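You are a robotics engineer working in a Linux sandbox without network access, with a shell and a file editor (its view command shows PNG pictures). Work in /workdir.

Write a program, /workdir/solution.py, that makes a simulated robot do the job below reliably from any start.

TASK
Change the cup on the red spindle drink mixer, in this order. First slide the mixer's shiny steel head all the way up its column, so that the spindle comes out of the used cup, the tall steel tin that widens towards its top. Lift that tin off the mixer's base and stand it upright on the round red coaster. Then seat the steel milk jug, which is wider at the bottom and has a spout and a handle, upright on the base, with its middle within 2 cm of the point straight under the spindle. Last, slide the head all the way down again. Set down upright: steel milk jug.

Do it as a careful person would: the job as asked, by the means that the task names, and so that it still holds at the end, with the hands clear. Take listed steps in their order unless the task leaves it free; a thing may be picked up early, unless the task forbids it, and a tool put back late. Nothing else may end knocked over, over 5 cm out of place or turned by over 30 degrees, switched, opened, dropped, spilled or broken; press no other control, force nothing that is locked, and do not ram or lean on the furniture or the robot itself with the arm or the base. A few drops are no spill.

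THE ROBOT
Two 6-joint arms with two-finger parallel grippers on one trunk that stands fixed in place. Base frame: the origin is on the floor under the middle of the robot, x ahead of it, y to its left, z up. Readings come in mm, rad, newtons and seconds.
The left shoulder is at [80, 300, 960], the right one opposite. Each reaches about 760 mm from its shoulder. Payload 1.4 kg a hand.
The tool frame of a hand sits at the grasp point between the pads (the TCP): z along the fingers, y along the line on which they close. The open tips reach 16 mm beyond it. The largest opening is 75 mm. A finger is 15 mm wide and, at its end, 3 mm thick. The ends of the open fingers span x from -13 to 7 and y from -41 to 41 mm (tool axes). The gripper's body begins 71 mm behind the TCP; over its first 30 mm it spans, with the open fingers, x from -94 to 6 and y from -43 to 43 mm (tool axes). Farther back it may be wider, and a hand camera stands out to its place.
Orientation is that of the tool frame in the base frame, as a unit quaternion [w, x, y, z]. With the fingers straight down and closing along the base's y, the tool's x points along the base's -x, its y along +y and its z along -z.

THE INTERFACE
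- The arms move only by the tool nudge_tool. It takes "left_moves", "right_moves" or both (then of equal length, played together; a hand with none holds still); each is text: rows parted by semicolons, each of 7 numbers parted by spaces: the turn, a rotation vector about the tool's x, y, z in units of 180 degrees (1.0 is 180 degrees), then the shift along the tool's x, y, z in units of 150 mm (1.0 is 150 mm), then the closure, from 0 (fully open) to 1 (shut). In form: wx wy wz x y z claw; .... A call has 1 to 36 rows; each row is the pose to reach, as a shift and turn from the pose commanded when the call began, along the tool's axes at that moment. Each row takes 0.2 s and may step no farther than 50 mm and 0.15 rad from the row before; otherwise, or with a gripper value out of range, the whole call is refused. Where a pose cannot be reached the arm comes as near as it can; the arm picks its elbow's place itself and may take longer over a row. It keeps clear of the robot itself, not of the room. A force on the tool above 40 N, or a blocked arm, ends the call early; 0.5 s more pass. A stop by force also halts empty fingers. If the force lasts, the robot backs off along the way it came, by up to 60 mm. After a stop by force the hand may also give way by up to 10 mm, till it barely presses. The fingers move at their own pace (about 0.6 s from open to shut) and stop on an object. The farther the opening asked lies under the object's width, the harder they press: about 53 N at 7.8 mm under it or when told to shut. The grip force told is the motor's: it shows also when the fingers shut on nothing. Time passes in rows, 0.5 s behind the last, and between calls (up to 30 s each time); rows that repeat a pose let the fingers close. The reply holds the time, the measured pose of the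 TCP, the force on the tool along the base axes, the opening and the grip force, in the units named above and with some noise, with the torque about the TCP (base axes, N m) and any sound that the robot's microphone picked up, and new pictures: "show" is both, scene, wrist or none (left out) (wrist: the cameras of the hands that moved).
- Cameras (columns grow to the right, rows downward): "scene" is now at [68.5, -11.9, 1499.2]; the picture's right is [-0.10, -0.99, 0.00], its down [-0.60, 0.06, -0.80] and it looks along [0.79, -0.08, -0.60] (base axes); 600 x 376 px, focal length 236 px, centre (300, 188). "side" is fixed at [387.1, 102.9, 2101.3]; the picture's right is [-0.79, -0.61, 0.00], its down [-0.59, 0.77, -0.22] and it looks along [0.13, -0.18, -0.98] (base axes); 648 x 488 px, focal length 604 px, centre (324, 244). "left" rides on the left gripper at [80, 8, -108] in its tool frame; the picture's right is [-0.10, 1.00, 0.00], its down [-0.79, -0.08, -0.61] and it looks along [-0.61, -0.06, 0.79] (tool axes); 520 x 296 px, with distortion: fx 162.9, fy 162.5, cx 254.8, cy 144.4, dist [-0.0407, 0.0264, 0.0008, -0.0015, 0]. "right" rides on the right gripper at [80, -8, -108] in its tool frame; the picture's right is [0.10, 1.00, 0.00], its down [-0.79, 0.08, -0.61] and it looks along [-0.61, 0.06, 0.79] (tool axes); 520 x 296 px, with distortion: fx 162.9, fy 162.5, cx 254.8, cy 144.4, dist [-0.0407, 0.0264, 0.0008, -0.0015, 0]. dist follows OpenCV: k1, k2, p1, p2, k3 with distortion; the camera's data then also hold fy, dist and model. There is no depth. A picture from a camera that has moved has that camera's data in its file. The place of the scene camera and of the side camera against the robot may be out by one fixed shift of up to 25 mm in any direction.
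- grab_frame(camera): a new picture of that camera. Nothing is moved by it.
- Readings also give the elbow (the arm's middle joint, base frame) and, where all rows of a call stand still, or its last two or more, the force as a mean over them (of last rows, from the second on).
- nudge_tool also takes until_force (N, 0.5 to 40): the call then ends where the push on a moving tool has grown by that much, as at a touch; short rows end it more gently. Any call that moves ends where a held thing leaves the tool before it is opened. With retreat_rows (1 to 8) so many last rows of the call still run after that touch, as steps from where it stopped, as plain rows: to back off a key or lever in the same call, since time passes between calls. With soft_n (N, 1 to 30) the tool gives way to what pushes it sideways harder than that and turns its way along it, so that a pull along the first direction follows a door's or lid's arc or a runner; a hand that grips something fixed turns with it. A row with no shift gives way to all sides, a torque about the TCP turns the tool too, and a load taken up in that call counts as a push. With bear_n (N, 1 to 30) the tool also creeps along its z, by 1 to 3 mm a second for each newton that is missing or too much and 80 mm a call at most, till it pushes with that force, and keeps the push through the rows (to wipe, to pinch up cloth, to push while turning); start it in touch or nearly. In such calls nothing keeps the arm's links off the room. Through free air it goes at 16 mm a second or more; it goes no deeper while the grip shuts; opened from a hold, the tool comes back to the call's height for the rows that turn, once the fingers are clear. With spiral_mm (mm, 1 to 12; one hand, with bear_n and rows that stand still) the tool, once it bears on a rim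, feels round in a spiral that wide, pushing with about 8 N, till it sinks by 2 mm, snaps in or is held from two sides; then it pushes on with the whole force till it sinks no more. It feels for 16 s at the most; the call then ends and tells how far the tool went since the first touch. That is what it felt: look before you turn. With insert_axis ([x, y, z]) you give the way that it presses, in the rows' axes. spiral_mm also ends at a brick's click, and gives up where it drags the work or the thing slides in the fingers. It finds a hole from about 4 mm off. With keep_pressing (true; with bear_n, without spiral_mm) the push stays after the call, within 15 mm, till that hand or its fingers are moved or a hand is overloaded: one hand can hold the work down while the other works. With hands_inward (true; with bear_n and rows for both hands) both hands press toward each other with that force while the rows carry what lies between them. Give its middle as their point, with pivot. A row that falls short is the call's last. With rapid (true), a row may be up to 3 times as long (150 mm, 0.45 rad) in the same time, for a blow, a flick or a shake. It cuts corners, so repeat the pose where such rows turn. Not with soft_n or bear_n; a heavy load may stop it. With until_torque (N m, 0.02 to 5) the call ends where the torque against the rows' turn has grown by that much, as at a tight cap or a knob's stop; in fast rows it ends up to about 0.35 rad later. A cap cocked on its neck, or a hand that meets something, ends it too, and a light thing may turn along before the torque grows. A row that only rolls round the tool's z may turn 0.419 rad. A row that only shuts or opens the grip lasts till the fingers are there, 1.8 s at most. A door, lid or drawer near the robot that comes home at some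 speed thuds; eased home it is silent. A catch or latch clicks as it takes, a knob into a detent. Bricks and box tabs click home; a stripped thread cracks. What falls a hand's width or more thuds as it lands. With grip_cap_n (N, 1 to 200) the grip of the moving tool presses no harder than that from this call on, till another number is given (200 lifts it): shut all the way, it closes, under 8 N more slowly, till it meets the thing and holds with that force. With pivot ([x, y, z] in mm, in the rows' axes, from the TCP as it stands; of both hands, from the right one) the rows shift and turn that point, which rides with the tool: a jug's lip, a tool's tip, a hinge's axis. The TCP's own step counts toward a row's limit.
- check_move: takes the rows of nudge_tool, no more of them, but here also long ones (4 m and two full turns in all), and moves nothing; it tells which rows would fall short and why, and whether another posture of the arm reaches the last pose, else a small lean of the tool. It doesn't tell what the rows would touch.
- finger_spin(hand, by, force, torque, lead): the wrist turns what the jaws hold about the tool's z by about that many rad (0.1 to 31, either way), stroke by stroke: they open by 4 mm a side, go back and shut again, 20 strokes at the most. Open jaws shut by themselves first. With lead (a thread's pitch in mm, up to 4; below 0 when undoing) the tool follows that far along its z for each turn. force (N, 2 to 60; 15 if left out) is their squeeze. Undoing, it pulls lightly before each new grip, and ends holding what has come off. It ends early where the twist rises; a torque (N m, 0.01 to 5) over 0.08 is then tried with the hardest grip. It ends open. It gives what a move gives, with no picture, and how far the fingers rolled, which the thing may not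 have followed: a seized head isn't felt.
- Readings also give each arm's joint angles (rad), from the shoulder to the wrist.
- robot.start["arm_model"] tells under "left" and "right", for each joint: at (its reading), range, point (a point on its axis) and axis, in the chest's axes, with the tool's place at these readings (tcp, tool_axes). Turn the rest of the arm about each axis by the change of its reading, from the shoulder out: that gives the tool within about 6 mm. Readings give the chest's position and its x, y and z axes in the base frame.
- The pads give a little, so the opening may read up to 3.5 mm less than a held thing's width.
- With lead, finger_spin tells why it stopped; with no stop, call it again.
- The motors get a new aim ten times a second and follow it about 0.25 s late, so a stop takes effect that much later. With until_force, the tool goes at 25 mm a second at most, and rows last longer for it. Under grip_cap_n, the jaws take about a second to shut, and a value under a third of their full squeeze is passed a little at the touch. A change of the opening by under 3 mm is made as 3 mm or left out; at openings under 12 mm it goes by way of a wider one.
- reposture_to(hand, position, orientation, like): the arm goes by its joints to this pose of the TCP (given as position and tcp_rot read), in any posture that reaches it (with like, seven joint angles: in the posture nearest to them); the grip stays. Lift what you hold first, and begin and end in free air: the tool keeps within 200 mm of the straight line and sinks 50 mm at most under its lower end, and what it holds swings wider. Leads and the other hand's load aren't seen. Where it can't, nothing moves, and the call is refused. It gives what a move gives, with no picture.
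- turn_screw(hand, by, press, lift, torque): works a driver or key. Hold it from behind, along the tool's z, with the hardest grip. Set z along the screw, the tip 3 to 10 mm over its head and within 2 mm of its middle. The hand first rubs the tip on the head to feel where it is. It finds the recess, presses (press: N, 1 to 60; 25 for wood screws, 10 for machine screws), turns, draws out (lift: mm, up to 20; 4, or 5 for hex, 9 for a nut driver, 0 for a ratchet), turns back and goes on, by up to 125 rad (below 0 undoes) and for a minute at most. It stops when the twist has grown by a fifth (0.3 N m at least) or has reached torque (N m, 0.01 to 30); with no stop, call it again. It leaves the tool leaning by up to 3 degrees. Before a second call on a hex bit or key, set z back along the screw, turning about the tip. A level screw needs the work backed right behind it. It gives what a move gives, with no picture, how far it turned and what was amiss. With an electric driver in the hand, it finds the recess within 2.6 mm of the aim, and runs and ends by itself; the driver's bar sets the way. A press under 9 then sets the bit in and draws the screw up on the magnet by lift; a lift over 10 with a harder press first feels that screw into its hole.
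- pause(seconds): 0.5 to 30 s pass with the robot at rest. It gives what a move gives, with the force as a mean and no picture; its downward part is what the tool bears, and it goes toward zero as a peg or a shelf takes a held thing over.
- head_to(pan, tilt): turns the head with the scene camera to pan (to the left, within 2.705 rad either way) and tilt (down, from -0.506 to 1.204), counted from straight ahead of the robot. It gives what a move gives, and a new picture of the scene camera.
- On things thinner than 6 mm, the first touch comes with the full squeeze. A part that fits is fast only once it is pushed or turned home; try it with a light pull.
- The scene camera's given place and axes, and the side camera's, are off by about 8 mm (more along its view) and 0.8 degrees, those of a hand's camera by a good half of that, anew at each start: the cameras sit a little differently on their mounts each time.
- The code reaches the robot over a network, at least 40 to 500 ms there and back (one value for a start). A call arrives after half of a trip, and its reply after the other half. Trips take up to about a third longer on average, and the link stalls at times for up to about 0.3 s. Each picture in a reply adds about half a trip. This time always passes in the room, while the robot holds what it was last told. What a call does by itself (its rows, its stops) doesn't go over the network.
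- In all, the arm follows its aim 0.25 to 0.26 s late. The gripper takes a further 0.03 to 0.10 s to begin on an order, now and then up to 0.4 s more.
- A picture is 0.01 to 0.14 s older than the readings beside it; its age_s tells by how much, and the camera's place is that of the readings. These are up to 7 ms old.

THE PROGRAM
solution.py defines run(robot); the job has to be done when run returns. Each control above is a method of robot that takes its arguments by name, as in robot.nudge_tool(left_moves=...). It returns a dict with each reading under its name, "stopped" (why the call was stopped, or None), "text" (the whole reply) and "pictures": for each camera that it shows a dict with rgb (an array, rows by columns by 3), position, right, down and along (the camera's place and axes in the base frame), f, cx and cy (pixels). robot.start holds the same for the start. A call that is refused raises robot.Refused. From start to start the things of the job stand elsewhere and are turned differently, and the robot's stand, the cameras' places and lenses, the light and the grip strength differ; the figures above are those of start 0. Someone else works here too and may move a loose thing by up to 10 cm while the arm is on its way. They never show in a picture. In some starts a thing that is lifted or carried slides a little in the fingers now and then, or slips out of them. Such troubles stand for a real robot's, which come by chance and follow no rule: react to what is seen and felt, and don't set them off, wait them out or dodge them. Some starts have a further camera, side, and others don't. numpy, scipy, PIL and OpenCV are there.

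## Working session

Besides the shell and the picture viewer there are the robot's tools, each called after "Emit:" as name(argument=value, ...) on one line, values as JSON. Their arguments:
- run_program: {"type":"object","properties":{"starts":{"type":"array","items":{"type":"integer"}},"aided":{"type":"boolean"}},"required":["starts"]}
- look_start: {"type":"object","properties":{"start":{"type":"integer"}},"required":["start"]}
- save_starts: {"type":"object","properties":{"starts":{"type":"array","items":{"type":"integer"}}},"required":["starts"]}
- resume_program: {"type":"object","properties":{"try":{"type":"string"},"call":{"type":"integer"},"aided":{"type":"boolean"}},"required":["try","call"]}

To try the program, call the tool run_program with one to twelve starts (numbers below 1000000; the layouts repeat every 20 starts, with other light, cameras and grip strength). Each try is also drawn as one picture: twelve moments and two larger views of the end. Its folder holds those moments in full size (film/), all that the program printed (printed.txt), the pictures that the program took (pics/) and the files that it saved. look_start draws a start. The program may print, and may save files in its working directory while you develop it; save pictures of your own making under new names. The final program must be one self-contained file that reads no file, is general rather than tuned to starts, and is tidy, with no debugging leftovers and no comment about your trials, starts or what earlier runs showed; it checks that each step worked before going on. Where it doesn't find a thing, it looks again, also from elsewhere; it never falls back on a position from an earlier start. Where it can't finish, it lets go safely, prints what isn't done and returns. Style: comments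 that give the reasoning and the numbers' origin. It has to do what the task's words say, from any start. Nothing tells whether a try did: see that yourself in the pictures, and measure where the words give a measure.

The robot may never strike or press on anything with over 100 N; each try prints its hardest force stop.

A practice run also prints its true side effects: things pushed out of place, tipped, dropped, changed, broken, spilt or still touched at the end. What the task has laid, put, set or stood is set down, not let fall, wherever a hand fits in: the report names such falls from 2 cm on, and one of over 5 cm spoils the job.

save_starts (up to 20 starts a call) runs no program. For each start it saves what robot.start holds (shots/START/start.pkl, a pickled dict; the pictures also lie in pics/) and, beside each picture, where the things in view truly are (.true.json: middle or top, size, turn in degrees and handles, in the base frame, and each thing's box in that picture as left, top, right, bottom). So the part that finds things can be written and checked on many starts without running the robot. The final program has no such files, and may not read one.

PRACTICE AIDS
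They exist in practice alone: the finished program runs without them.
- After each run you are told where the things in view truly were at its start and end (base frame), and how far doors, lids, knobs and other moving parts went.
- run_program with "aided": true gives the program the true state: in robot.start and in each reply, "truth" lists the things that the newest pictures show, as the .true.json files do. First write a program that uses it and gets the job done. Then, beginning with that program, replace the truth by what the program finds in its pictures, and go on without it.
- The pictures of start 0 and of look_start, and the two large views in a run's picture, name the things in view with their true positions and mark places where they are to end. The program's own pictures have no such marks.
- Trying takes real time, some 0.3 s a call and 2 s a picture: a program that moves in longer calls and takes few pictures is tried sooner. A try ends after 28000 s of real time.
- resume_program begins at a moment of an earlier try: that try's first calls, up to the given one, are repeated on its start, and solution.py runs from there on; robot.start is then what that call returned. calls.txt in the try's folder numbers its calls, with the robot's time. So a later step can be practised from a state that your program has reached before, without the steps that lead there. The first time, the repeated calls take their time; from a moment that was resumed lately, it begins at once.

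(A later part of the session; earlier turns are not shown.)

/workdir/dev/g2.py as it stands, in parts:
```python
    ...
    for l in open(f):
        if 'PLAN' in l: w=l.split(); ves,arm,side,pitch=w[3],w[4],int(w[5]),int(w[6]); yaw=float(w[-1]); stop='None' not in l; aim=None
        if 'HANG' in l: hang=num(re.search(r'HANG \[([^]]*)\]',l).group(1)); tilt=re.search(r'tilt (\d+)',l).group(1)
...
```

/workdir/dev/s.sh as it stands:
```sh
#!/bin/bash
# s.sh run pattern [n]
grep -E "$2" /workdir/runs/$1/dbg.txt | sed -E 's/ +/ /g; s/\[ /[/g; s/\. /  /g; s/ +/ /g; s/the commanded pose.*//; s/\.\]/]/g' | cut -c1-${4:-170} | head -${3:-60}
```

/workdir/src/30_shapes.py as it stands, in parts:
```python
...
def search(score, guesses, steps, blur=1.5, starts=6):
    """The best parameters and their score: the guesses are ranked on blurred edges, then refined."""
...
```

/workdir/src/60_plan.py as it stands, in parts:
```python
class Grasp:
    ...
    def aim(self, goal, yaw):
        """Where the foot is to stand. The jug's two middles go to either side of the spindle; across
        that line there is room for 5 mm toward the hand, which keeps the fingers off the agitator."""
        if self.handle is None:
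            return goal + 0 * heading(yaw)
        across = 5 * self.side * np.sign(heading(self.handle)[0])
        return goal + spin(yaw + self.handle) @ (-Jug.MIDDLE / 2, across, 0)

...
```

```bash
cd /workdir; dev/s.sh 019_start86 'PLAN jug|let_go|find jug|SURVEY' 40 190 | sed -n '9,20p'; python3 - <<'E'
import re,glob,numpy as np
np.set_printoptions(precision=1,suppress=True)
E=[];H=[]
for f in sorted(glob.glob('runs/01[7-9]_*/dbg.txt')):
    for l in open(f):
        m=re.search(r'find jug (45|0) .*err \[([^]]*)\].* 920\. *\] tilt 0',l)
        if m: (E if m[1]=='45' else H).append(np.array(m[2].split(),float)[:2])
for e in (E,H): e=np.array(e); print(len(e),e.mean(0),e.std(0),np.abs(e).max(0))
E
```

```text
274.5 108 find jug 30 [567 22 900] yaw -6 0.41 err [8 12.2 0 ] T[548 10 900] tilt 0 yaw 0.0
274.5 108 PLAN jug right -1 25 20.0 None 10.0
289.2 112 find jug 30 [556 11 900] yaw -3 0.46 err [-3 1.2 0 ] T[548 10 900] tilt 0 yaw 0.0
353.2 144 let_go foot [609.8 -202.5 964.4] op 28.4 trim [0 0 0] T[666.6 -198 920 ] tilt 0 yaw -26.0
355.4 146 find jug 45 [677.3 -197.4 920 ] yaw -26 0.44 err [-0.3 0.7 0 ] T[666.6 -198 920 ] tilt 0 yaw -26.0
362.1 149 SURVEY frame [11 -0.2 0 ] yaw -0.8 lift 120 tin [582.8 324 ] e[3.9 6.2] jug [677.3 -197.4] e[-0.3 0.7] coaster [569 326.5] e[0 8.7] jugyaw -26
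362.1 149 PLAN jug right -1 25 10.0 None 0.0
376.3 151 find jug 45 [677.3 -197.9 920 ] yaw -29 0.40 err [-0.3 0.2 0 ] T[666.6 -198 920 ] tilt 0 yaw -26.0
376.3 151 PLAN jug right -1 25 10.0 None 10.0
387.1 153 find jug 45 [677.8 -197.4 920 ] yaw -27 0.44 err [0.2 0.7 0 ] T[666.6 -198 920 ] tilt 0 yaw -26.0
392.3 156 find jug 110 [702.8 -195.4 920 ] yaw -30 0.28 err [25.2 2.7 0 ] T[666.6 -198 920 ] tilt 0 yaw -26.0
432.1 176 let_go foot [611.1 -199.6 964.4] op 27.8 trim [0 0 0] T[668.1 -188 920 ] tilt 0 yaw -30.0
70 [0.7 1.5] [3.  0.9] [16.4  3.6]
3 [-0.4  0.2] [0.6 0.8] [1.1 1.2]
```

```bash
cd /workdir; sed -i 's/that line there is room for 5 mm toward the hand/that line there is room for 2 mm toward the hand/; s/across = 5 \* self.side/across = 2 * self.side/' src/60_plan.py; sed -i 's/yaw=float(w\[-1\])/yaw=float(w[-3] if "spare" in l else w[-1])/' dev/g2.py; dev/build.sh dev/log.py
```

```text
(no output)
```

Emit:
run_program(starts=[96,97,98,99,100,101,102,103,111,112,113,114], aided=true)

```text
start 96: the program ran to its end; ended at 372 s after 166 calls; force stops 0; side effects: none; picture: runs/020_start96/film.png
truly, at the start (base frame, mm): mixer head middle [734.0, -240.0, 1215.0], slid to -0.0 (shut 0.0, open 120.0); mixing tin middle [720.0, -240.0, 985.0], turned 0.0 degrees; cork coaster middle [588.0, 240.0, 902.0], turned 40.0 degrees; steel milk jug middle [619.0, 11.0, 955.0], turned 0.0 degrees; drink mixer base top [720.0, -240.0, 920.0], turned -90.0 degrees; mixer spindle middle [720.0, -240.0, 1038.0], turned to 0.0 degrees (shut 0.0, open 360.0); drink mixer middle [755.0, -240.0, 1116.0], turned -90.0 degrees
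truly, at the end (base frame, mm): mixer head middle [734.0, -240.0, 1215.0], slid to -0.0 (shut 0.0, open 120.0); mixing tin middle [593.0, 236.0, 970.0], turned 27.0 degrees; cork coaster middle [588.0, 240.0, 902.0], turned 40.0 degrees; steel milk jug middle [725.0, -254.0, 975.0], turned -34.0 degrees; drink mixer base top [720.0, -240.0, 920.0], turned -90.0 degrees; mixer spindle middle [720.0, -240.0, 1038.0], turned to -1.7 degrees (shut 0.0, open 360.0)
truly, parts that move: mixer head slides from 0 (shut) to 120 (open) mm: -0 at the start, -0 to 120 on the way, -0 at the end; mixer spindle turns from 0 (shut) to 360 (open) degrees: 0 at the start, -1.7 to 0 on the way, -1.7 at the end; mixer speed knob turns from 0 (shut) to 120 (open) degrees: 0 at the start, 0 to 0 on the way, 0 at the end; garnish drawer slides from 0 (shut) to 400 (open) mm: 0 at the start, 0 to 0 on the way, 0 at the end; press ram slides from 0 (shut) to 75 (open) mm: -0 at the start, -0 to -0 on the way, -0 at the end
Done.

start 97: the program ran to its end; ended at 362 s after 116 calls; force stops 0; side effects: none; picture: runs/020_start97/film.png
truly, at the start (base frame, mm): mixer head middle [634.0, -190.0, 1215.0], slid to -0.0 (shut 0.0, open 120.0); mixing tin middle [620.0, -190.0, 985.0], turned 0.0 degrees; cork coaster middle [518.0, 156.0, 902.0], turned 23.0 degrees; steel milk jug middle [601.0, -30.0, 955.0], turned 0.0 degrees; drink mixer base top [620.0, -190.0, 920.0], turned -90.0 degrees; mixer spindle middle [620.0, -190.0, 1038.0], turned to 0.0 degrees (shut 0.0, open 360.0); mixer speed knob middle [710.0, -245.0, 933.0], turned to 0.0 degrees (shut 0.0, open 120.0); drink mixer middle [655.0, -190.0, 1116.0], turned -90.0 degrees; rocks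 glass middle [730.0, 210.0, 943.0], turned 0.0 degrees
truly, at the end (base frame, mm): mixer head middle [634.0, -190.0, 1335.0], slid to 119.8 (shut 0.0, open 120.0); mixing tin middle [515.0, 158.0, 970.0], turned 24.0 degrees; cork coaster middle [518.0, 156.0, 902.0], turned 23.0 degrees; steel milk jug middle [624.0, -70.0, 965.0], turned -15.0 degrees; drink mixer base top [620.0, -190.0, 920.0], turned -90.0 degrees; mixer spindle middle [620.0, -190.0, 1158.0], turned to 0.0 degrees (shut 0.0, open 360.0)
truly, parts that move: mixer head slides from 0 (shut) to 120 (open) mm: -0 at the start, -0 to 120 on the way, 119.8 at the end; mixer spindle turns from 0 (shut) to 360 (open) degrees: 0 at the start, 0 to 0 on the way, 0 at the end; mixer speed knob turns from 0 (shut) to 120 (open) degrees: 0 at the start, 0 to 0 on the way, 0 at the end; garnish drawer slides from 0 (shut) to 400 (open) mm: 0 at the start, 0 to 0 on the way, 0 at the end; press ram slides from 0 (shut) to 75 (open) mm: -0 at the start, -0 to -0 on the way, -0 at the end
Trouble: the right arm was stopped: stopped in row 7 (right hand): the held thing left the tool; the commanded pose is now the measured one.
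Trouble: the left hand's camera doesn't show the jug where it stood.
Trouble: no arm has a clear way for the jug.
Trouble: no arm has a clear way for the jug.
Trouble: no arm has a clear way for the jug.
Trouble: no arm has a clear way for the jug.
Not done: seat the jug under the spindle; slide the head down.

start 98: the program ran to its end; ended at 382 s after 168 calls; force stops 0; side effects: none; picture: runs/020_start98/film.png
truly, at the start (base frame, mm): mixer head middle [734.0, -240.0, 1215.0], slid to -0.0 (shut 0.0, open 120.0); mixing tin middle [720.0, -240.0, 985.0], turned 0.0 degrees; cork coaster middle [681.0, 168.0, 902.0], turned 32.0 degrees; steel milk jug middle [624.0, -14.0, 955.0], turned 0.0 degrees; drink mixer base top [720.0, -240.0, 920.0], turned -90.0 degrees; mixer spindle middle [720.0, -240.0, 1038.0], turned to 0.0 degrees (shut 0.0, open 360.0); mixer speed knob middle [810.0, -295.0, 933.0], turned to 0.0 degrees (shut 0.0, open 120.0); drink mixer middle [755.0, -240.0, 1116.0], turned -90.0 degrees
truly, at the end (base frame, mm): mixer head middle [734.0, -240.0, 1215.0], slid to -0.0 (shut 0.0, open 120.0); mixing tin middle [687.0, 168.0, 970.0], turned 74.0 degrees; cork coaster middle [681.0, 168.0, 902.0], turned 32.0 degrees; steel milk jug middle [733.0, -244.0, 975.0], turned -13.0 degrees; drink mixer base top [720.0, -240.0, 920.0], turned -90.0 degrees; mixer spindle middle [720.0, -240.0, 1038.0], turned to -0.0 degrees (shut 0.0, open 360.0)
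truly, parts that move: mixer head slides from 0 (shut) to 120 (open) mm: -0 at the start, -0 to 120 on the way, -0 at the end; mixer spindle turns from 0 (shut) to 360 (open) degrees: 0 at the start, 0 to 0 on the way, -0 at the end; mixer speed knob turns from 0 (shut) to 120 (open) degrees: 0 at the start, 0 to 0 on the way, 0 at the end; garnish drawer slides from 0 (shut) to 400 (open) mm: 0 at the start, 0 to 0 on the way, 0 at the end; press ram slides from 0 (shut) to 75 (open) mm: -0 at the start, -0 to -0 on the way, -0 at the end; ice crusher crank turns from 0 (shut) to 360 (open) degrees: -0 at the start, -0 to -0 on the way, -0 at the end
Done.

start 99: the program ran to its end; ended at 494 s after 190 calls; force stops 0; side effects: none; picture: runs/020_start99/film.png
truly, at the start (base frame, mm): mixer head middle [684.0, -190.0, 1215.0], slid to -0.0 (shut 0.0, open 120.0); mixing tin middle [670.0, -190.0, 985.0], turned 0.0 degrees; cork coaster middle [522.0, 323.0, 902.0], turned 78.0 degrees; steel milk jug middle [622.0, 95.0, 955.0], turned 0.0 degrees; drink mixer base top [670.0, -190.0, 920.0], turned -90.0 degrees; mixer spindle middle [670.0, -190.0, 1038.0], turned to 0.0 degrees (shut 0.0, open 360.0); mixer speed knob middle [760.0, -245.0, 933.0], turned to 0.0 degrees (shut 0.0, open 120.0); drink mixer middle [705.0, -190.0, 1116.0], turned -90.0 degrees; rocks glass middle [780.0, 210.0, 943.0], turned 0.0 degrees; garnish drawer middle [692.0, 24.0, 751.0], slid to 0.0 (shut 0.0, open 400.0); rocks glass middle [800.0, 430.0, 943.0], turned 0.0 degrees
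truly, at the end (base frame, mm): mixer head middle [684.0, -190.0, 1215.0], slid to -0.0 (shut 0.0, open 120.0); mixing tin middle [524.0, 325.0, 970.0], turned 43.0 degrees; cork coaster middle [522.0, 323.0, 902.0], turned 78.0 degrees; steel milk jug middle [678.0, -197.0, 975.0], turned -24.0 degrees; drink mixer base top [670.0, -190.0, 920.0], turned -90.0 degrees; mixer spindle middle [670.0, -190.0, 1038.0], turned to -0.0 degrees (shut 0.0, open 360.0)
truly, parts that move: mixer head slides from 0 (shut) to 120 (open) mm: -0 at the start, -0 to 120 on the way, -0 at the end; mixer spindle turns from 0 (shut) to 360 (open) degrees: 0 at the start, 0 to 0 on the way, -0 at the end; mixer speed knob turns from 0 (shut) to 120 (open) degrees: 0 at the start, 0 to 0 on the way, 0 at the end; garnish drawer slides from 0 (shut) to 400 (open) mm: 0 at the start, 0 to 0 on the way, 0 at the end; press ram slides from 0 (shut) to 75 (open) mm: -0 at the start, -0 to -0 on the way, -0 at the end
Trouble: the right hand's camera doesn't show the jug where it stood.
Done.

start 100: the program ran to its end; ended at 196 s after 56 calls; force stops 0; side effects: none; picture: runs/020_start100/film.png
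truly, at the start (base frame, mm): mixer head middle [684.0, -140.0, 1215.0], slid to -0.0 (shut 0.0, open 120.0); mixing tin middle [670.0, -140.0, 985.0], turned 0.0 degrees; cork coaster middle [617.0, 191.0, 902.0], turned 111.0 degrees; steel milk jug middle [534.0, 72.0, 955.0], turned 0.0 degrees; drink mixer base top [670.0, -140.0, 920.0], turned -90.0 degrees; mixer spindle middle [670.0, -140.0, 1038.0], turned to 0.0 degrees (shut 0.0, open 360.0); rocks glass middle [780.0, 260.0, 943.0], turned 0.0 degrees; garnish drawer middle [692.0, 74.0, 751.0], slid to 0.0 (shut 0.0, open 400.0); drink mixer middle [705.0, -140.0, 1116.0], turned -90.0 degrees; lime half middle [795.0, 125.0, 926.0], turned 0.0 degrees; rocks glass middle [800.0, 480.0, 943.0], turned 0.0 degrees
truly, at the end (base frame, mm): mixer head middle [684.0, -140.0, 1335.0], slid to 119.9 (shut 0.0, open 120.0); mixing tin middle [656.0, -113.0, 985.0], turned 0.0 degrees; cork coaster middle [617.0, 191.0, 902.0], turned 111.0 degrees; steel milk jug middle [534.0, 72.0, 955.0], turned 0.0 degrees; drink mixer base top [670.0, -140.0, 920.0], turned -90.0 degrees; mixer spindle middle [670.0, -140.0, 1158.0], turned to -0.0 degrees (shut 0.0, open 360.0)
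truly, parts that move: mixer head slides from 0 (shut) to 120 (open) mm: -0 at the start, -0 to 120 on the way, 119.9 at the end; mixer spindle turns from 0 (shut) to 360 (open) degrees: 0 at the start, 0 to 0 on the way, -0 at the end; garnish drawer slides from 0 (shut) to 400 (open) mm: 0 at the start, 0 to 0 on the way, 0 at the end; mixer speed knob turns from 0 (shut) to 120 (open) degrees: 0 at the start, 0 to 0 on the way, 0 at the end
Trouble: the right hand's camera doesn't show the tin where it stood.
Trouble: the right arm was stopped: out of reach.
Trouble: the right arm was stopped: out of reach.
Trouble: the right arm was stopped: out of reach.
Trouble: the right arm was stopped: out of reach.
Not done: stand the tin on the coaster; seat the jug under the spindle; slide the head down.

start 101: the program ran to its end; ended at 407 s after 154 calls; force stops 0; side effects: none; picture: runs/020_start101/film.png
truly, at the start (base frame, mm): mixer head middle [684.0, -190.0, 1215.0], slid to -0.0 (shut 0.0, open 120.0); mixing tin middle [670.0, -190.0, 985.0], turned 0.0 degrees; cork coaster middle [673.0, 238.0, 902.0], turned -86.0 degrees; steel milk jug middle [531.0, 51.0, 955.0], turned 0.0 degrees; drink mixer base top [670.0, -190.0, 920.0], turned -90.0 degrees; mixer spindle middle [670.0, -190.0, 1038.0], turned to 0.0 degrees (shut 0.0, open 360.0); drink mixer middle [705.0, -190.0, 1116.0], turned -90.0 degrees; rocks glass middle [780.0, 210.0, 943.0], turned 0.0 degrees; garnish drawer middle [692.0, 24.0, 751.0], slid to 0.0 (shut 0.0, open 400.0); rocks glass middle [800.0, 430.0, 943.0], turned 0.0 degrees
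truly, at the end (base frame, mm): mixer head middle [684.0, -190.0, 1335.0], slid to 119.6 (shut 0.0, open 120.0); mixing tin middle [673.0, 236.0, 970.0], turned 47.0 degrees; cork coaster middle [673.0, 238.0, 902.0], turned -86.0 degrees; steel milk jug middle [681.0, -226.0, 975.0], turned -69.0 degrees; drink mixer base top [670.0, -190.0, 920.0], turned -90.0 degrees; mixer spindle middle [670.0, -190.0, 1157.0], turned to 2.2 degrees (shut 0.0, open 360.0)
truly, parts that move: mixer head slides from 0 (shut) to 120 (open) mm: -0 at the start, -0 to 120 on the way, 119.6 at the end; mixer spindle turns from 0 (shut) to 360 (open) degrees: 0 at the start, 0 to 2.4 on the way, 2.2 at the end; garnish drawer slides from 0 (shut) to 400 (open) mm: 0 at the start, 0 to 0 on the way, 0 at the end; mixer speed knob turns from 0 (shut) to 120 (open) degrees: 0 at the start, 0 to 0 on the way, 0 at the end; press ram slides from 0 (shut) to 75 (open) mm: -0 at the start, -0 to -0 on the way, -0 at the end; ice crusher crank turns from 0 (shut) to 360 (open) degrees: -0 at the start, -0 to -0 on the way, -0 at the end
Trouble: no arm has a clear way for the jug.
Trouble: no arm has a clear way for the jug.
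Trouble: no arm has a clear way for the jug.
Trouble: no arm has a clear way for the jug.
Not done: seat the jug under the spindle; slide the head down.

start 102: the program ran to its end; ended at 345 s after 131 calls; force stops 0; side effects: none; picture: runs/020_start102/film.png
truly, at the start (base frame, mm): mixer head middle [634.0, -190.0, 1215.0], slid to -0.0 (shut 0.0, open 120.0); mixing tin middle [620.0, -190.0, 985.0], turned 0.0 degrees; cork coaster middle [493.0, 143.0, 902.0], turned 9.0 degrees; steel milk jug middle [551.0, 13.0, 955.0], turned 0.0 degrees; drink mixer base top [620.0, -190.0, 920.0], turned -90.0 degrees; mixer spindle middle [620.0, -190.0, 1038.0], turned to 0.0 degrees (shut 0.0, open 360.0); drink mixer middle [655.0, -190.0, 1116.0], turned -90.0 degrees; rocks glass middle [730.0, 210.0, 943.0], turned 0.0 degrees
truly, at the end (base frame, mm): mixer head middle [634.0, -190.0, 1215.0], slid to -0.0 (shut 0.0, open 120.0); mixing tin middle [499.0, 137.0, 970.0], turned 12.0 degrees; cork coaster middle [493.0, 143.0, 902.0], turned 9.0 degrees; steel milk jug middle [624.0, -196.0, 975.0], turned -16.0 degrees; drink mixer base top [620.0, -190.0, 920.0], turned -90.0 degrees; mixer spindle middle [620.0, -190.0, 1038.0], turned to -0.0 degrees (shut 0.0, open 360.0); drink mixer middle [655.0, -190.0, 1116.0], turned -90.0 degrees
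truly, parts that move: mixer head slides from 0 (shut) to 120 (open) mm: -0 at the start, -0 to 120 on the way, -0 at the end; mixer spindle turns from 0 (shut) to 360 (open) degrees: 0 at the start, 0 to 0 on the way, -0 at the end; mixer speed knob turns from 0 (shut) to 120 (open) degrees: 0 at the start, 0 to 0 on the way, 0 at the end; garnish drawer slides from 0 (shut) to 400 (open) mm: 0 at the start, 0 to 0 on the way, 0 at the end; press ram slides from 0 (shut) to 75 (open) mm: -0 at the start, -0 to -0 on the way, -0 at the end
Done.

start 103: the program ran to its end; ended at 483 s after 196 calls; force stops 0; side effects: none; picture: runs/020_start103/film.png
truly, at the start (base frame, mm): mixer head middle [684.0, -240.0, 1215.0], slid to -0.0 (shut 0.0, open 120.0); mixing tin middle [670.0, -240.0, 985.0], turned 0.0 degrees; cork coaster middle [535.0, 252.0, 902.0], turned -80.0 degrees; steel milk jug middle [594.0, 44.0, 955.0], turned 0.0 degrees; drink mixer base top [670.0, -240.0, 920.0], turned -90.0 degrees; mixer spindle middle [670.0, -240.0, 1038.0], turned to 0.0 degrees (shut 0.0, open 360.0); mixer speed knob middle [760.0, -295.0, 933.0], turned to 0.0 degrees (shut 0.0, open 120.0); drink mixer middle [705.0, -240.0, 1116.0], turned -90.0 degrees; rocks glass middle [780.0, 160.0, 943.0], turned 0.0 degrees; rocks glass middle [800.0, 380.0, 943.0], turned 0.0 degrees; garnish drawer middle [692.0, -26.0, 751.0], slid to 0.0 (shut 0.0, open 400.0)
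truly, at the end (base frame, mm): mixer head middle [684.0, -240.0, 1335.0], slid to 119.7 (shut 0.0, open 120.0); mixing tin middle [538.0, 262.0, 970.0], turned 67.0 degrees; cork coaster middle [535.0, 252.0, 902.0], turned -80.0 degrees; steel milk jug middle [672.0, -264.0, 975.0], turned -61.0 degrees; drink mixer base top [670.0, -240.0, 920.0], turned -90.0 degrees; mixer spindle middle [670.0, -240.0, 1157.0], turned to -0.0 degrees (shut 0.0, open 360.0)
truly, parts that move: mixer head slides from 0 (shut) to 120 (open) mm: -0 at the start, -0 to 120 on the way, 119.7 at the end; mixer spindle turns from 0 (shut) to 360 (open) degrees: 0 at the start, 0 to 0 on the way, -0 at the end; mixer speed knob turns from 0 (shut) to 120 (open) degrees: 0 at the start, 0 to 0 on the way, 0 at the end; garnish drawer slides from 0 (shut) to 400 (open) mm: 0 at the start, 0 to 0 on the way, 0 at the end; press ram slides from 0 (shut) to 75 (open) mm: -0 at the start, -0 to -0 on the way, -0 at the end
Trouble: the jug has slid to the fingertips.
Trouble: the right arm was stopped: out of reach.
Trouble: the right arm was stopped: out of reach.
Trouble: the right arm was stopped: out of reach.
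Trouble: the right arm was stopped: out of reach.
Not done: seat the jug under the spindle; slide the head down.

start 111: the program ran to its end; ended at 442 s after 178 calls; force stops 0; side effects: none; picture: runs/020_start111/film.png
truly, at the start (base frame, mm): mixer head middle [734.0, -240.0, 1215.0], slid to -0.0 (shut 0.0, open 120.0); mixing tin middle [720.0, -240.0, 985.0], turned 0.0 degrees; cork coaster middle [708.0, 167.0, 902.0], turned -86.0 degrees; steel milk jug middle [570.0, -65.0, 955.0], turned 0.0 degrees; drink mixer base top [720.0, -240.0, 920.0], turned -90.0 degrees; mixer spindle middle [720.0, -240.0, 1038.0], turned to 0.0 degrees (shut 0.0, open 360.0); drink mixer middle [755.0, -240.0, 1116.0], turned -90.0 degrees
truly, at the end (base frame, mm): mixer head middle [734.0, -240.0, 1215.0], slid to -0.0 (shut 0.0, open 120.0); mixing tin middle [713.0, 172.0, 970.0], turned 56.0 degrees; cork coaster middle [708.0, 167.0, 902.0], turned -86.0 degrees; steel milk jug middle [736.0, -241.0, 975.0], turned -6.0 degrees; drink mixer base top [720.0, -240.0, 920.0], turned -90.0 degrees
truly, parts that move: mixer head slides from 0 (shut) to 120 (open) mm: -0 at the start, -0 to 120 on the way, -0 at the end; mixer spindle turns from 0 (shut) to 360 (open) degrees: 0 at the start, 0 to 0 on the way, 0 at the end; mixer speed knob turns from 0 (shut) to 120 (open) degrees: 0 at the start, 0 to 0 on the way, 0 at the end; garnish drawer slides from 0 (shut) to 400 (open) mm: 0 at the start, 0 to 0 on the way, 0 at the end; press ram slides from 0 (shut) to 75 (open) mm: -0 at the start, -0 to -0 on the way, -0 at the end; ice crusher crank turns from 0 (shut) to 360 (open) degrees: -0 at the start, -0 to -0 on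 the way, -0 at the end
Done.

start 112: the program ran to its end; ended at 471 s after 197 calls; force stops 0; side effects: none; picture: runs/020_start112/film.png
truly, at the start (base frame, mm): mixer head middle [634.0, -190.0, 1215.0], slid to -0.0 (shut 0.0, open 120.0); mixing tin middle [620.0, -190.0, 985.0], turned 0.0 degrees; cork coaster middle [472.0, 216.0, 902.0], turned -17.0 degrees; steel milk jug middle [547.0, -28.0, 955.0], turned 0.0 degrees; drink mixer base top [620.0, -190.0, 920.0], turned -90.0 degrees; mixer spindle middle [620.0, -190.0, 1038.0], turned to 0.0 degrees (shut 0.0, open 360.0); drink mixer middle [655.0, -190.0, 1116.0], turned -90.0 degrees; rocks glass middle [730.0, 210.0, 943.0], turned 0.0 degrees
truly, at the end (base frame, mm): mixer head middle [635.0, -188.0, 1215.0], slid to -0.0 (shut 0.0, open 120.0); mixing tin middle [472.0, 219.0, 970.0], turned 46.0 degrees; cork coaster middle [472.0, 216.0, 902.0], turned -17.0 degrees; steel milk jug middle [624.0, -201.0, 975.0], turned -42.0 degrees; drink mixer base top [621.0, -188.0, 920.0], turned -91.0 degrees; mixer spindle middle [621.0, -188.0, 1038.0], turned to 41.9 degrees (shut 0.0, open 360.0)
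truly, parts that move: mixer head slides from 0 (shut) to 120 (open) mm: -0 at the start, -0 to 120 on the way, -0 at the end; mixer spindle turns from 0 (shut) to 360 (open) degrees: 0 at the start, 0 to 53 on the way, 41.9 at the end; mixer speed knob turns from 0 (shut) to 120 (open) degrees: 0 at the start, 0 to 0 on the way, 0 at the end; garnish drawer slides from 0 (shut) to 400 (open) mm: 0 at the start, 0 to 0 on the way, 0 at the end; press ram slides from 0 (shut) to 75 (open) mm: -0 at the start, -0 to -0 on the way, -0 at the end
Trouble: the mixer's head stopped 14 mm up its column.
Done.

start 113: the program ran to its end; ended at 418 s after 186 calls; force stops 0; side effects: none; picture: runs/020_start113/film.png
truly, at the start (base frame, mm): mixer head middle [684.0, -290.0, 1215.0], slid to -0.0 (shut 0.0, open 120.0); mixing tin middle [670.0, -290.0, 985.0], turned 0.0 degrees; cork coaster middle [535.0, 203.0, 902.0], turned 24.0 degrees; steel milk jug middle [641.0, -43.0, 955.0], turned 0.0 degrees; drink mixer base top [670.0, -290.0, 920.0], turned -90.0 degrees; mixer spindle middle [670.0, -290.0, 1038.0], turned to 0.0 degrees (shut 0.0, open 360.0); drink mixer middle [705.0, -290.0, 1116.0], turned -90.0 degrees; mixer speed knob middle [760.0, -345.0, 933.0], turned to 0.0 degrees (shut 0.0, open 120.0); garnish drawer middle [692.0, -76.0, 751.0], slid to 0.0 (shut 0.0, open 400.0); rocks glass middle [800.0, 330.0, 943.0], turned 0.0 degrees; rocks glass middle [780.0, 110.0, 943.0], turned 0.0 degrees; lime half middle [795.0, -100.0, 926.0], turned 0.0 degrees
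truly, at the end (base frame, mm): mixer head middle [684.0, -290.0, 1215.0], slid to -0.0 (shut 0.0, open 120.0); mixing tin middle [538.0, 204.0, 970.0], turned 68.0 degrees; cork coaster middle [535.0, 203.0, 902.0], turned 24.0 degrees; steel milk jug middle [687.0, -297.0, 975.0], turned -19.0 degrees; drink mixer base top [670.0, -290.0, 920.0], turned -90.0 degrees; mixer spindle middle [670.0, -290.0, 1038.0], turned to -0.0 degrees (shut 0.0, open 360.0)
truly, parts that move: mixer head slides from 0 (shut) to 120 (open) mm: -0 at the start, -0 to 120 on the way, -0 at the end; mixer spindle turns from 0 (shut) to 360 (open) degrees: 0 at the start, 0 to 0 on the way, -0 at the end; mixer speed knob turns from 0 (shut) to 120 (open) degrees: 0 at the start, 0 to 0 on the way, 0 at the end; garnish drawer slides from 0 (shut) to 400 (open) mm: 0 at the start, 0 to 0 on the way, 0 at the end; press ram slides from 0 (shut) to 75 (open) mm: -0 at the start, -0 to -0 on the way, -0 at the end
Trouble: from close by, the jug isn't under the spindle.
Done.

start 114: the program ran to its end; ended at 390 s after 159 calls; force stops 0; side effects: none; picture: runs/020_start114/film.png
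truly, at the start (base frame, mm): mixer head middle [734.0, -190.0, 1215.0], slid to -0.0 (shut 0.0, open 120.0); mixing tin middle [720.0, -190.0, 985.0], turned 0.0 degrees; cork coaster middle [607.0, 223.0, 902.0], turned -49.0 degrees; steel milk jug middle [584.0, 67.0, 955.0], turned 0.0 degrees; drink mixer base top [720.0, -190.0, 920.0], turned -90.0 degrees; mixer spindle middle [720.0, -190.0, 1038.0], turned to 0.0 degrees (shut 0.0, open 360.0); drink mixer middle [755.0, -190.0, 1116.0], turned -90.0 degrees; rocks glass middle [830.0, 210.0, 943.0], turned 0.0 degrees
truly, at the end (base frame, mm): mixer head middle [734.0, -190.0, 1215.0], slid to -0.0 (shut 0.0, open 120.0); mixing tin middle [610.0, 227.0, 970.0], turned 52.0 degrees; cork coaster middle [607.0, 223.0, 902.0], turned -49.0 degrees; steel milk jug middle [730.0, -192.0, 975.0], turned -24.0 degrees; drink mixer base top [720.0, -190.0, 920.0], turned -90.0 degrees
truly, parts that move: mixer head slides from 0 (shut) to 120 (open) mm: -0 at the start, -0 to 120 on the way, -0 at the end; mixer spindle turns from 0 (shut) to 360 (open) degrees: 0 at the start, 0 to 0 on the way, 0 at the end; mixer speed knob turns from 0 (shut) to 120 (open) degrees: 0 at the start, 0 to 0 on the way, 0 at the end; garnish drawer slides from 0 (shut) to 400 (open) mm: 0 at the start, 0 to 0 on the way, 0 at the end; press ram slides from 0 (shut) to 75 (open) mm: -0 at the start, -0 to -0 on the way, -0 at the end
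Done.
```

```bash
cd /workdir; ls; wc -l src/*; ls runs | tail -15
```

```text
__pycache__
dev
pics
runs
shots
solution.py
src
start0
   69 src/10_base.py
  131 src/20_view.py
  223 src/30_shapes.py
  277 src/40_arm.py
  218 src/50_bench.py
  252 src/60_plan.py
  153 src/70_lookout.py
  247 src/75_steps.py
   85 src/79_job.py
 1655 total
019_start93
019_start94
019_start95
020_start100
020_start101
020_start102
020_start103
020_start111
020_start112
020_start113
020_start114
020_start96
020_start97
020_start98
020_start99
```

```bash
cd /workdir; cat src/10_base* src/40_arm*
```

```text
import copy

import cv2
import numpy as np
from scipy.optimize import least_squares
from scipy.sparse import coo_matrix
from scipy.sparse.csgraph import dijkstra
from scipy.spatial.transform import Rotation

UP = np.array([0.0, 0.0, 1.0])


def unit(v):
    v = np.asarray(v, float)
    return v / np.linalg.norm(v, axis=-1, keepdims=True)


def turn(rotvec):
    return Rotation.from_rotvec(rotvec).as_matrix()


def turn_between(a, b):
    """Rotation vector (base axes) that takes orientation a to b."""
    return Rotation.from_matrix(b @ a.T).as_rotvec()


def heading(degrees):
    """Level unit vector, counted from straight ahead to the left."""
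    a = np.radians(degrees)
    return np.stack([np.cos(a), np.sin(a), 0 * a], -1)


def spin(degrees):
    """Rotation about the plumb line; for an array of angles, one each."""
    return turn(np.radians(degrees)[..., None] * UP)


def flat(v):
    """Level length of a vector."""
    return np.hypot(v[..., 0], v[..., 1])


def bearing(v):
    return np.degrees(np.arctan2(v[..., 1], v[..., 0]))


def wrap(degrees):
    return (degrees + 180) % 360 - 180


def attitude(yaw, pitch, roll=0.0):
    """Tool axes for fingers that point along yaw and pitch degrees down.

    With no roll they close level and the hand's camera hangs underneath.
    """
    z = np.cos(np.radians(pitch)) * heading(yaw) - np.sin(np.radians(pitch)) * UP
    y = heading(yaw + 90)
    return np.column_stack([np.cross(y, z), y, z]) @ turn(UP * np.radians(roll))


def grid(*axes):
    """All combinations of the given values, one a row."""
    return np.stack(np.meshgrid(*axes, indexing="ij"), -1).reshape(-1, len(axes)).astype(float)


def span(half, step):
    n = int(round(half / step))
    return np.arange(-n, n + 1) * float(step)



class Trouble(Exception):
    """A step did not work; the text says what was seen or felt."""


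class Link:
    """The robot's controls, and the newest readings that came back."""

    def __init__(self, robot):
        self.robot = robot
        self.readings = dict(robot.start)

    def call(self, control, **arguments):
        try:
            reply = getattr(self.robot, control)(**arguments)
        except self.robot.Refused as refusal:
            raise Trouble(f"{control} was refused: {refusal}") from None
        self.readings.update(reply)
        return reply

    def picture(self, camera):
        return self.robot.grab_frame(camera=camera)["pictures"][camera]


class Chain:
    """Kinematics of one arm, in the poses that its readings give."""

    JOINTS = [0, 1, 3, 4, 5, 6]  # the third reading belongs to no joint
    STIFFNESS = np.array([80, 80, 80, 10, 10, 10]) * 1000.0  # N mm/rad, from lag against load

    def __init__(self, model, chest):
        self.rest = np.array(model["at"])[self.JOINTS]
        self.low, self.high = np.array(model["range"])[self.JOINTS].T
        self.points = np.array(model["point"])[self.JOINTS] + chest
        self.axes = unit(np.array(model["axis"])[self.JOINTS])
        self.tcp = np.array(model["tcp"]) + chest
        self.tool = Rotation.from_matrix(np.array(model["tool_axes"]).T).as_matrix()

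    def forward(self, q):
        """Place and axes of the tool, and the Jacobian (shift above turn)."""
        rot, shift, points, axes = np.eye(3), np.zeros(3), [], []
        for point, axis, joint in zip(self.points, self.axes, turn(self.axes * (q - self.rest)[:, None])):
            points.append(rot @ point + shift)
            axes.append(rot @ axis)
            shift = shift + rot @ (point - joint @ point)
            rot = rot @ joint
        tcp = rot @ self.tcp + shift
        return tcp, rot @ self.tool, np.vstack([np.cross(axes, tcp - points).T, np.transpose(axes)])

    def inverse(self, place, axes, q):
        """Joint angles near q for a pose, and by how many mm they miss it."""
        weights = np.array([1, 1, 1, 200, 200, 200])  # a turn counts as at a lever of 200 mm
        for _ in range(40):
            tcp, tool, jacobian = self.forward(q)
            miss = np.r_[place - tcp, turn_between(tool, axes)] * weights
            if np.linalg.norm(miss) < 0.1:
                break
            jacobian = jacobian * weights[:, None]
            step = np.linalg.solve(jacobian.T @ jacobian + 100 * np.eye(6), jacobian.T @ miss)
            q = np.clip(q + step * min(1, 0.3 / (np.abs(step).max() + 1e-9)), self.low, self.high)
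        return q, float(np.linalg.norm(miss))

    def leading(self, place, axes, force, q):
        """The command under which the soft joints rest at this pose and give this force."""
        if not np.any(force):
            return place, axes
        q, _ = self.inverse(place, axes, q)
        tcp, tool, jacobian = self.forward(q)
        ahead, turned, _ = self.forward(q + jacobian[:3].T @ force / self.STIFFNESS)
        return place + ahead - tcp, turned @ tool.T @ axes


class Arm:
    """One arm. It takes and gives poses as the bench has them: the readings, set right by its camera.

    The readings are out by up to 6 degrees, taken as a bend at the wrist,
    and by a shift. Both change with the posture, so each look renews them.
    """

    WRIST = np.array([-44.0, 0.0, -240.0])  # the wrist's pitch joint in tool axes
    STRETCH = 516.0  # upper arm and forearm
    WIDEST = 75.0
    CRUISE = 1110.0  # at this height the fingers pass 40 mm over the tin on the base

    def __init__(self, link, name):
        self.link, self.name = link, name
        self.side = 1 if name == "left" else -1
        self.chain = Chain(link.readings["arm_model"][name], np.array(link.readings["chest position"]))
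        self.shoulder = self.chain.points[0]
        self.parking = np.array([300.0, 380 * self.side, self.CRUISE])
        self.bend, self.shift, self.mounts = np.zeros(3), np.zeros(3), []
        self.sighted = False
        self.command = self.read()
        self.trim = np.zeros(6)
        self.claw = 0.0
        self.load = 0.0

    def reading(self, what):
        return self.link.readings[f"{self.name}_{what}"]

    def joints(self):
        return np.array(self.reading("joint angles"))[Chain.JOINTS]

    def read(self):
        w, *xyz = self.reading("tcp_rot")
        return np.array(self.reading("position"), float), Rotation.from_quat([*xyz, w]).as_matrix()

    def swing(self, wrist):
        """The arm's own axes: the base's, turned with the shoulder."""
        return spin(bearing(wrist - self.shoulder))

    def bent(self, place, axes, sign):
        wrist = place + axes @ self.WRIST
        axes = turn(sign * self.swing(wrist) @ self.bend) @ axes
        return wrist - axes @ self.WRIST, axes

    def pose(self):
        place, axes = self.bent(*self.read(), 1)
        return place - self.shift, axes

    def as_read(self, place, axes):
        return self.bent(place + self.shift, axes, -1)

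    def extension(self, place, axes):
        """For poses as read: from the shoulder's joint to the wrist's, and the sine of the wrist's turn aside.

        The lengths are those of the arm model.
        """
        knuckle = place + axes @ np.array([-44.0, 0.0, -166.0]) - self.shoulder
        across = unit(np.cross(UP, knuckle))
        aside = (axes[..., 2] * across).sum(-1, keepdims=True)
        wrist = knuckle - 74 * unit(axes[..., 2] - aside * across) - 20 * np.cross(across, UP) - 41 * UP
        return wrist, aside[..., 0]

    def reaches(self, place, axes, spare=12):
        """Whether poses (any number) are in reach, with some mm to spare and the wrist 40 degrees aside at most."""
        wrist, aside = self.extension(*self.as_read(place, axes))
        return (np.linalg.norm(wrist, axis=-1) < self.STRETCH - spare) & (np.abs(aside) < np.sin(np.radians(40)))

    def play(self, commands):
        """One call through these commanded poses."""
        place, axes = self.command
        rows = []
        for p, a in commands:
            # A row out of reach would end the call and leave the commanded pose unknown.
            wrist, _ = self.extension(p, a)
            p = p - max(np.linalg.norm(wrist) - self.STRETCH + 3, 0) * unit(wrist)
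            rows.append(np.r_[axes.T @ turn_between(axes, a) / np.pi, axes.T @ (p - place) / 150, self.claw])
        text = ";".join(" ".join(f"{v:.5f}" for v in row) for row in rows)
        reply = self.link.call("nudge_tool", **{f"{self.name}_moves": text})
        self.command = p, a
        if reply["stopped"] or "out of reach" in reply["text"]:
            self.command, self.trim = self.read(), np.zeros(6)
            raise Trouble(f"the {self.name} arm was stopped: {reply['stopped'] or 'out of reach'}")

    def aim(self, place, axes):
        """The command for a pose, allowing for the load and the lag last seen."""
        place, axes = self.chain.leading(*self.as_read(place, axes), self.load * UP, self.joints())
        return place + self.trim[:3], turn(self.trim[3:]) @ axes

    def glide(self, commands, speed):
        """Straight on from command to command at a speed in mm/s, then a row at rest."""
        rows, (p0, a0) = [], self.command
        for p1, a1 in commands:
            w = turn_between(a0, a1)
            # A row takes 0.2 s; turns go at 1 rad for each 300 mm.
            n = int(max(np.linalg.norm(p1 - p0), 300 * np.linalg.norm(w)) / (0.2 * speed)) + 1
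            rows += [(p0 + f * (p1 - p0), turn(f * w) @ a0) for f in np.arange(1, n + 1) / n]
            p0, a0 = p1, a1
        rows.append((p0, a0))
        for k in range(0, len(rows), 36):
            self.play(rows[k:k + 36])

    def move(self, *poses, speed=160, within=None):
        """Go through poses; with within (mm), take up the joints' lag at the last."""
        self.glide([self.aim(*pose) for pose in poses], speed)
        if within is None:
            return
        for tries_left in range(4, -1, -1):
            place, axes = self.pose()
            miss = np.r_[poses[-1][0] - place, turn_between(axes, poses[-1][1])]
            off = np.linalg.norm(miss[:3])
            # Friction leaves the hand up to 25 mm off; what a few trims don't mend is an obstacle.
            if off > within + (8, 12, 16, 24, 32)[tries_left]:
                raise Trouble(f"the {self.name} hand is held up {off:.0f} mm from its aim")
            if not tries_left or (off < within and np.linalg.norm(miss[3:]) < 0.02):
                return
            limit = np.array([25, 25, 25, 0.1, 0.1, 0.1])
            self.trim = np.clip(self.trim + miss, -limit, limit)
            self.glide([self.aim(*poses[-1])], 60)

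    def travel(self, *poses, **options):
        """A long move; the lag of the last one says nothing about it."""
        self.trim = np.zeros(6)
        self.move(*poses, **options)

    def park(self):
        """Beside the trunk, out of the head's view."""
        self.spread(self.WIDEST)
        self.travel((self.parking, attitude(20 * self.side, 55)))

    def face(self, place, yaw):
        """A look at a place from before and above, as near as shows the mixer's whole base."""
        for back in range(170, 330, 10):
            pose = (place - back * heading(yaw)) * (1, 1, 0) + self.CRUISE * UP, attitude(yaw, 50)
            if self.reaches(*pose):
                break
        self.spread(self.WIDEST)
        self.travel(pose)
        return self.look()

    def relax(self):
        """Command the pose that the hand has, so that it presses on nothing."""
        self.load, self.trim = 0.0, np.zeros(6)
        self.glide([self.read()], 100)

    def spread(self, opening):
        """The fingers go to this opening with the next move."""
        self.claw = max(1 - opening / self.WIDEST, 0)

    def grip(self, opening):
        """Open or shut at rest; gives the opening that results."""
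        self.spread(opening)
        try:
            self.play([self.command] * 4)
        except Trouble:
            # A thing that settles between the pads can be taken for one that has left them.
            self.play([self.command] * 4)
        return self.reading("opening")

    def look(self, holding=None):
        """A picture from the hand. The room's plumb and level edges in it tell the hand's bend.

        Holding gives points round a held thing, in tool axes, whose edges must not count in that.
        """
        view = View(self.link.picture(self.name))
        place, axes = self.read()
        if self.claw == 0:
            # The camera sits up to 15 mm from its given place; the fingers in its picture tell where.
            mount, score = search(lambda x, blur: FINGERS.fit(view, place - x @ axes.T, axes, blur),
                                  grid(span(12, 2), span(10, 2), span(16, 2)), (1, 1, 1), blur=1, starts=3)
            if score > 0.4:  # they score about 0.7
                self.mounts.append(mount)
        if self.mounts:
            view.eye = view.eye + axes @ np.median(self.mounts, 0)
        # The hand hides part of its own picture: two wedge fingers and the body behind them.
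        gap = self.reading("opening") / 2
        parts = [grid((-94, 8), (-55, 55), (-130, -60))]
        for side in (-1, 1):
            parts.append(np.vstack([grid((-13, 7), (side * gap, side * (gap + 3)), (16,)),
                                    grid((-88, 7), (side * gap, side * (gap + 28)), (-60,))]))
        view = view.without(*[place + part @ axes.T for part in parts])
        room = view if holding is None else view.without(place + holding @ axes.T)
        wrist = place + axes @ self.WRIST
        swing = self.swing(wrist)
        found = room.room_turn(-(self.bend + np.radians(grid(*[span(6, 2)] * 3))) @ swing.T)
        if found is not None and np.linalg.norm(found) < np.radians(12):
            self.bend = -swing.T @ found
        bend = turn(swing @ self.bend)
        view.eye, view.axes = wrist + bend @ (view.eye - wrist) - self.shift, view.axes @ bend.T
        return view

    def correct(self, view, shift):
        """Things showed this far from where the bench has them: that is the arm's own error."""
        self.shift, self.sighted = self.shift + shift, True
        view.eye = view.eye - shift

    def hulls(self):
        """Points round the shut hand, its camera's stalk, the wrist and the forearm."""
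        place, axes = self.pose()
        cube, body = grid(*[(-45, 45)] * 3), grid((-94, 10), (-45, 45), (-71, -130))
        fingers = np.vstack([grid((-13, 7), (-8, 8), (16,)), body])
        stalk = grid((0, 100), 8 * self.side + np.array([-12, 12]), (-100, -130))
        wrist = np.vstack([body, self.WRIST + cube])
        forearm = np.vstack([place + axes @ self.WRIST + cube, self.reading("elbow") + cube])
        return [place + part @ axes.T for part in (fingers, stalk, wrist)] + [forearm]
```

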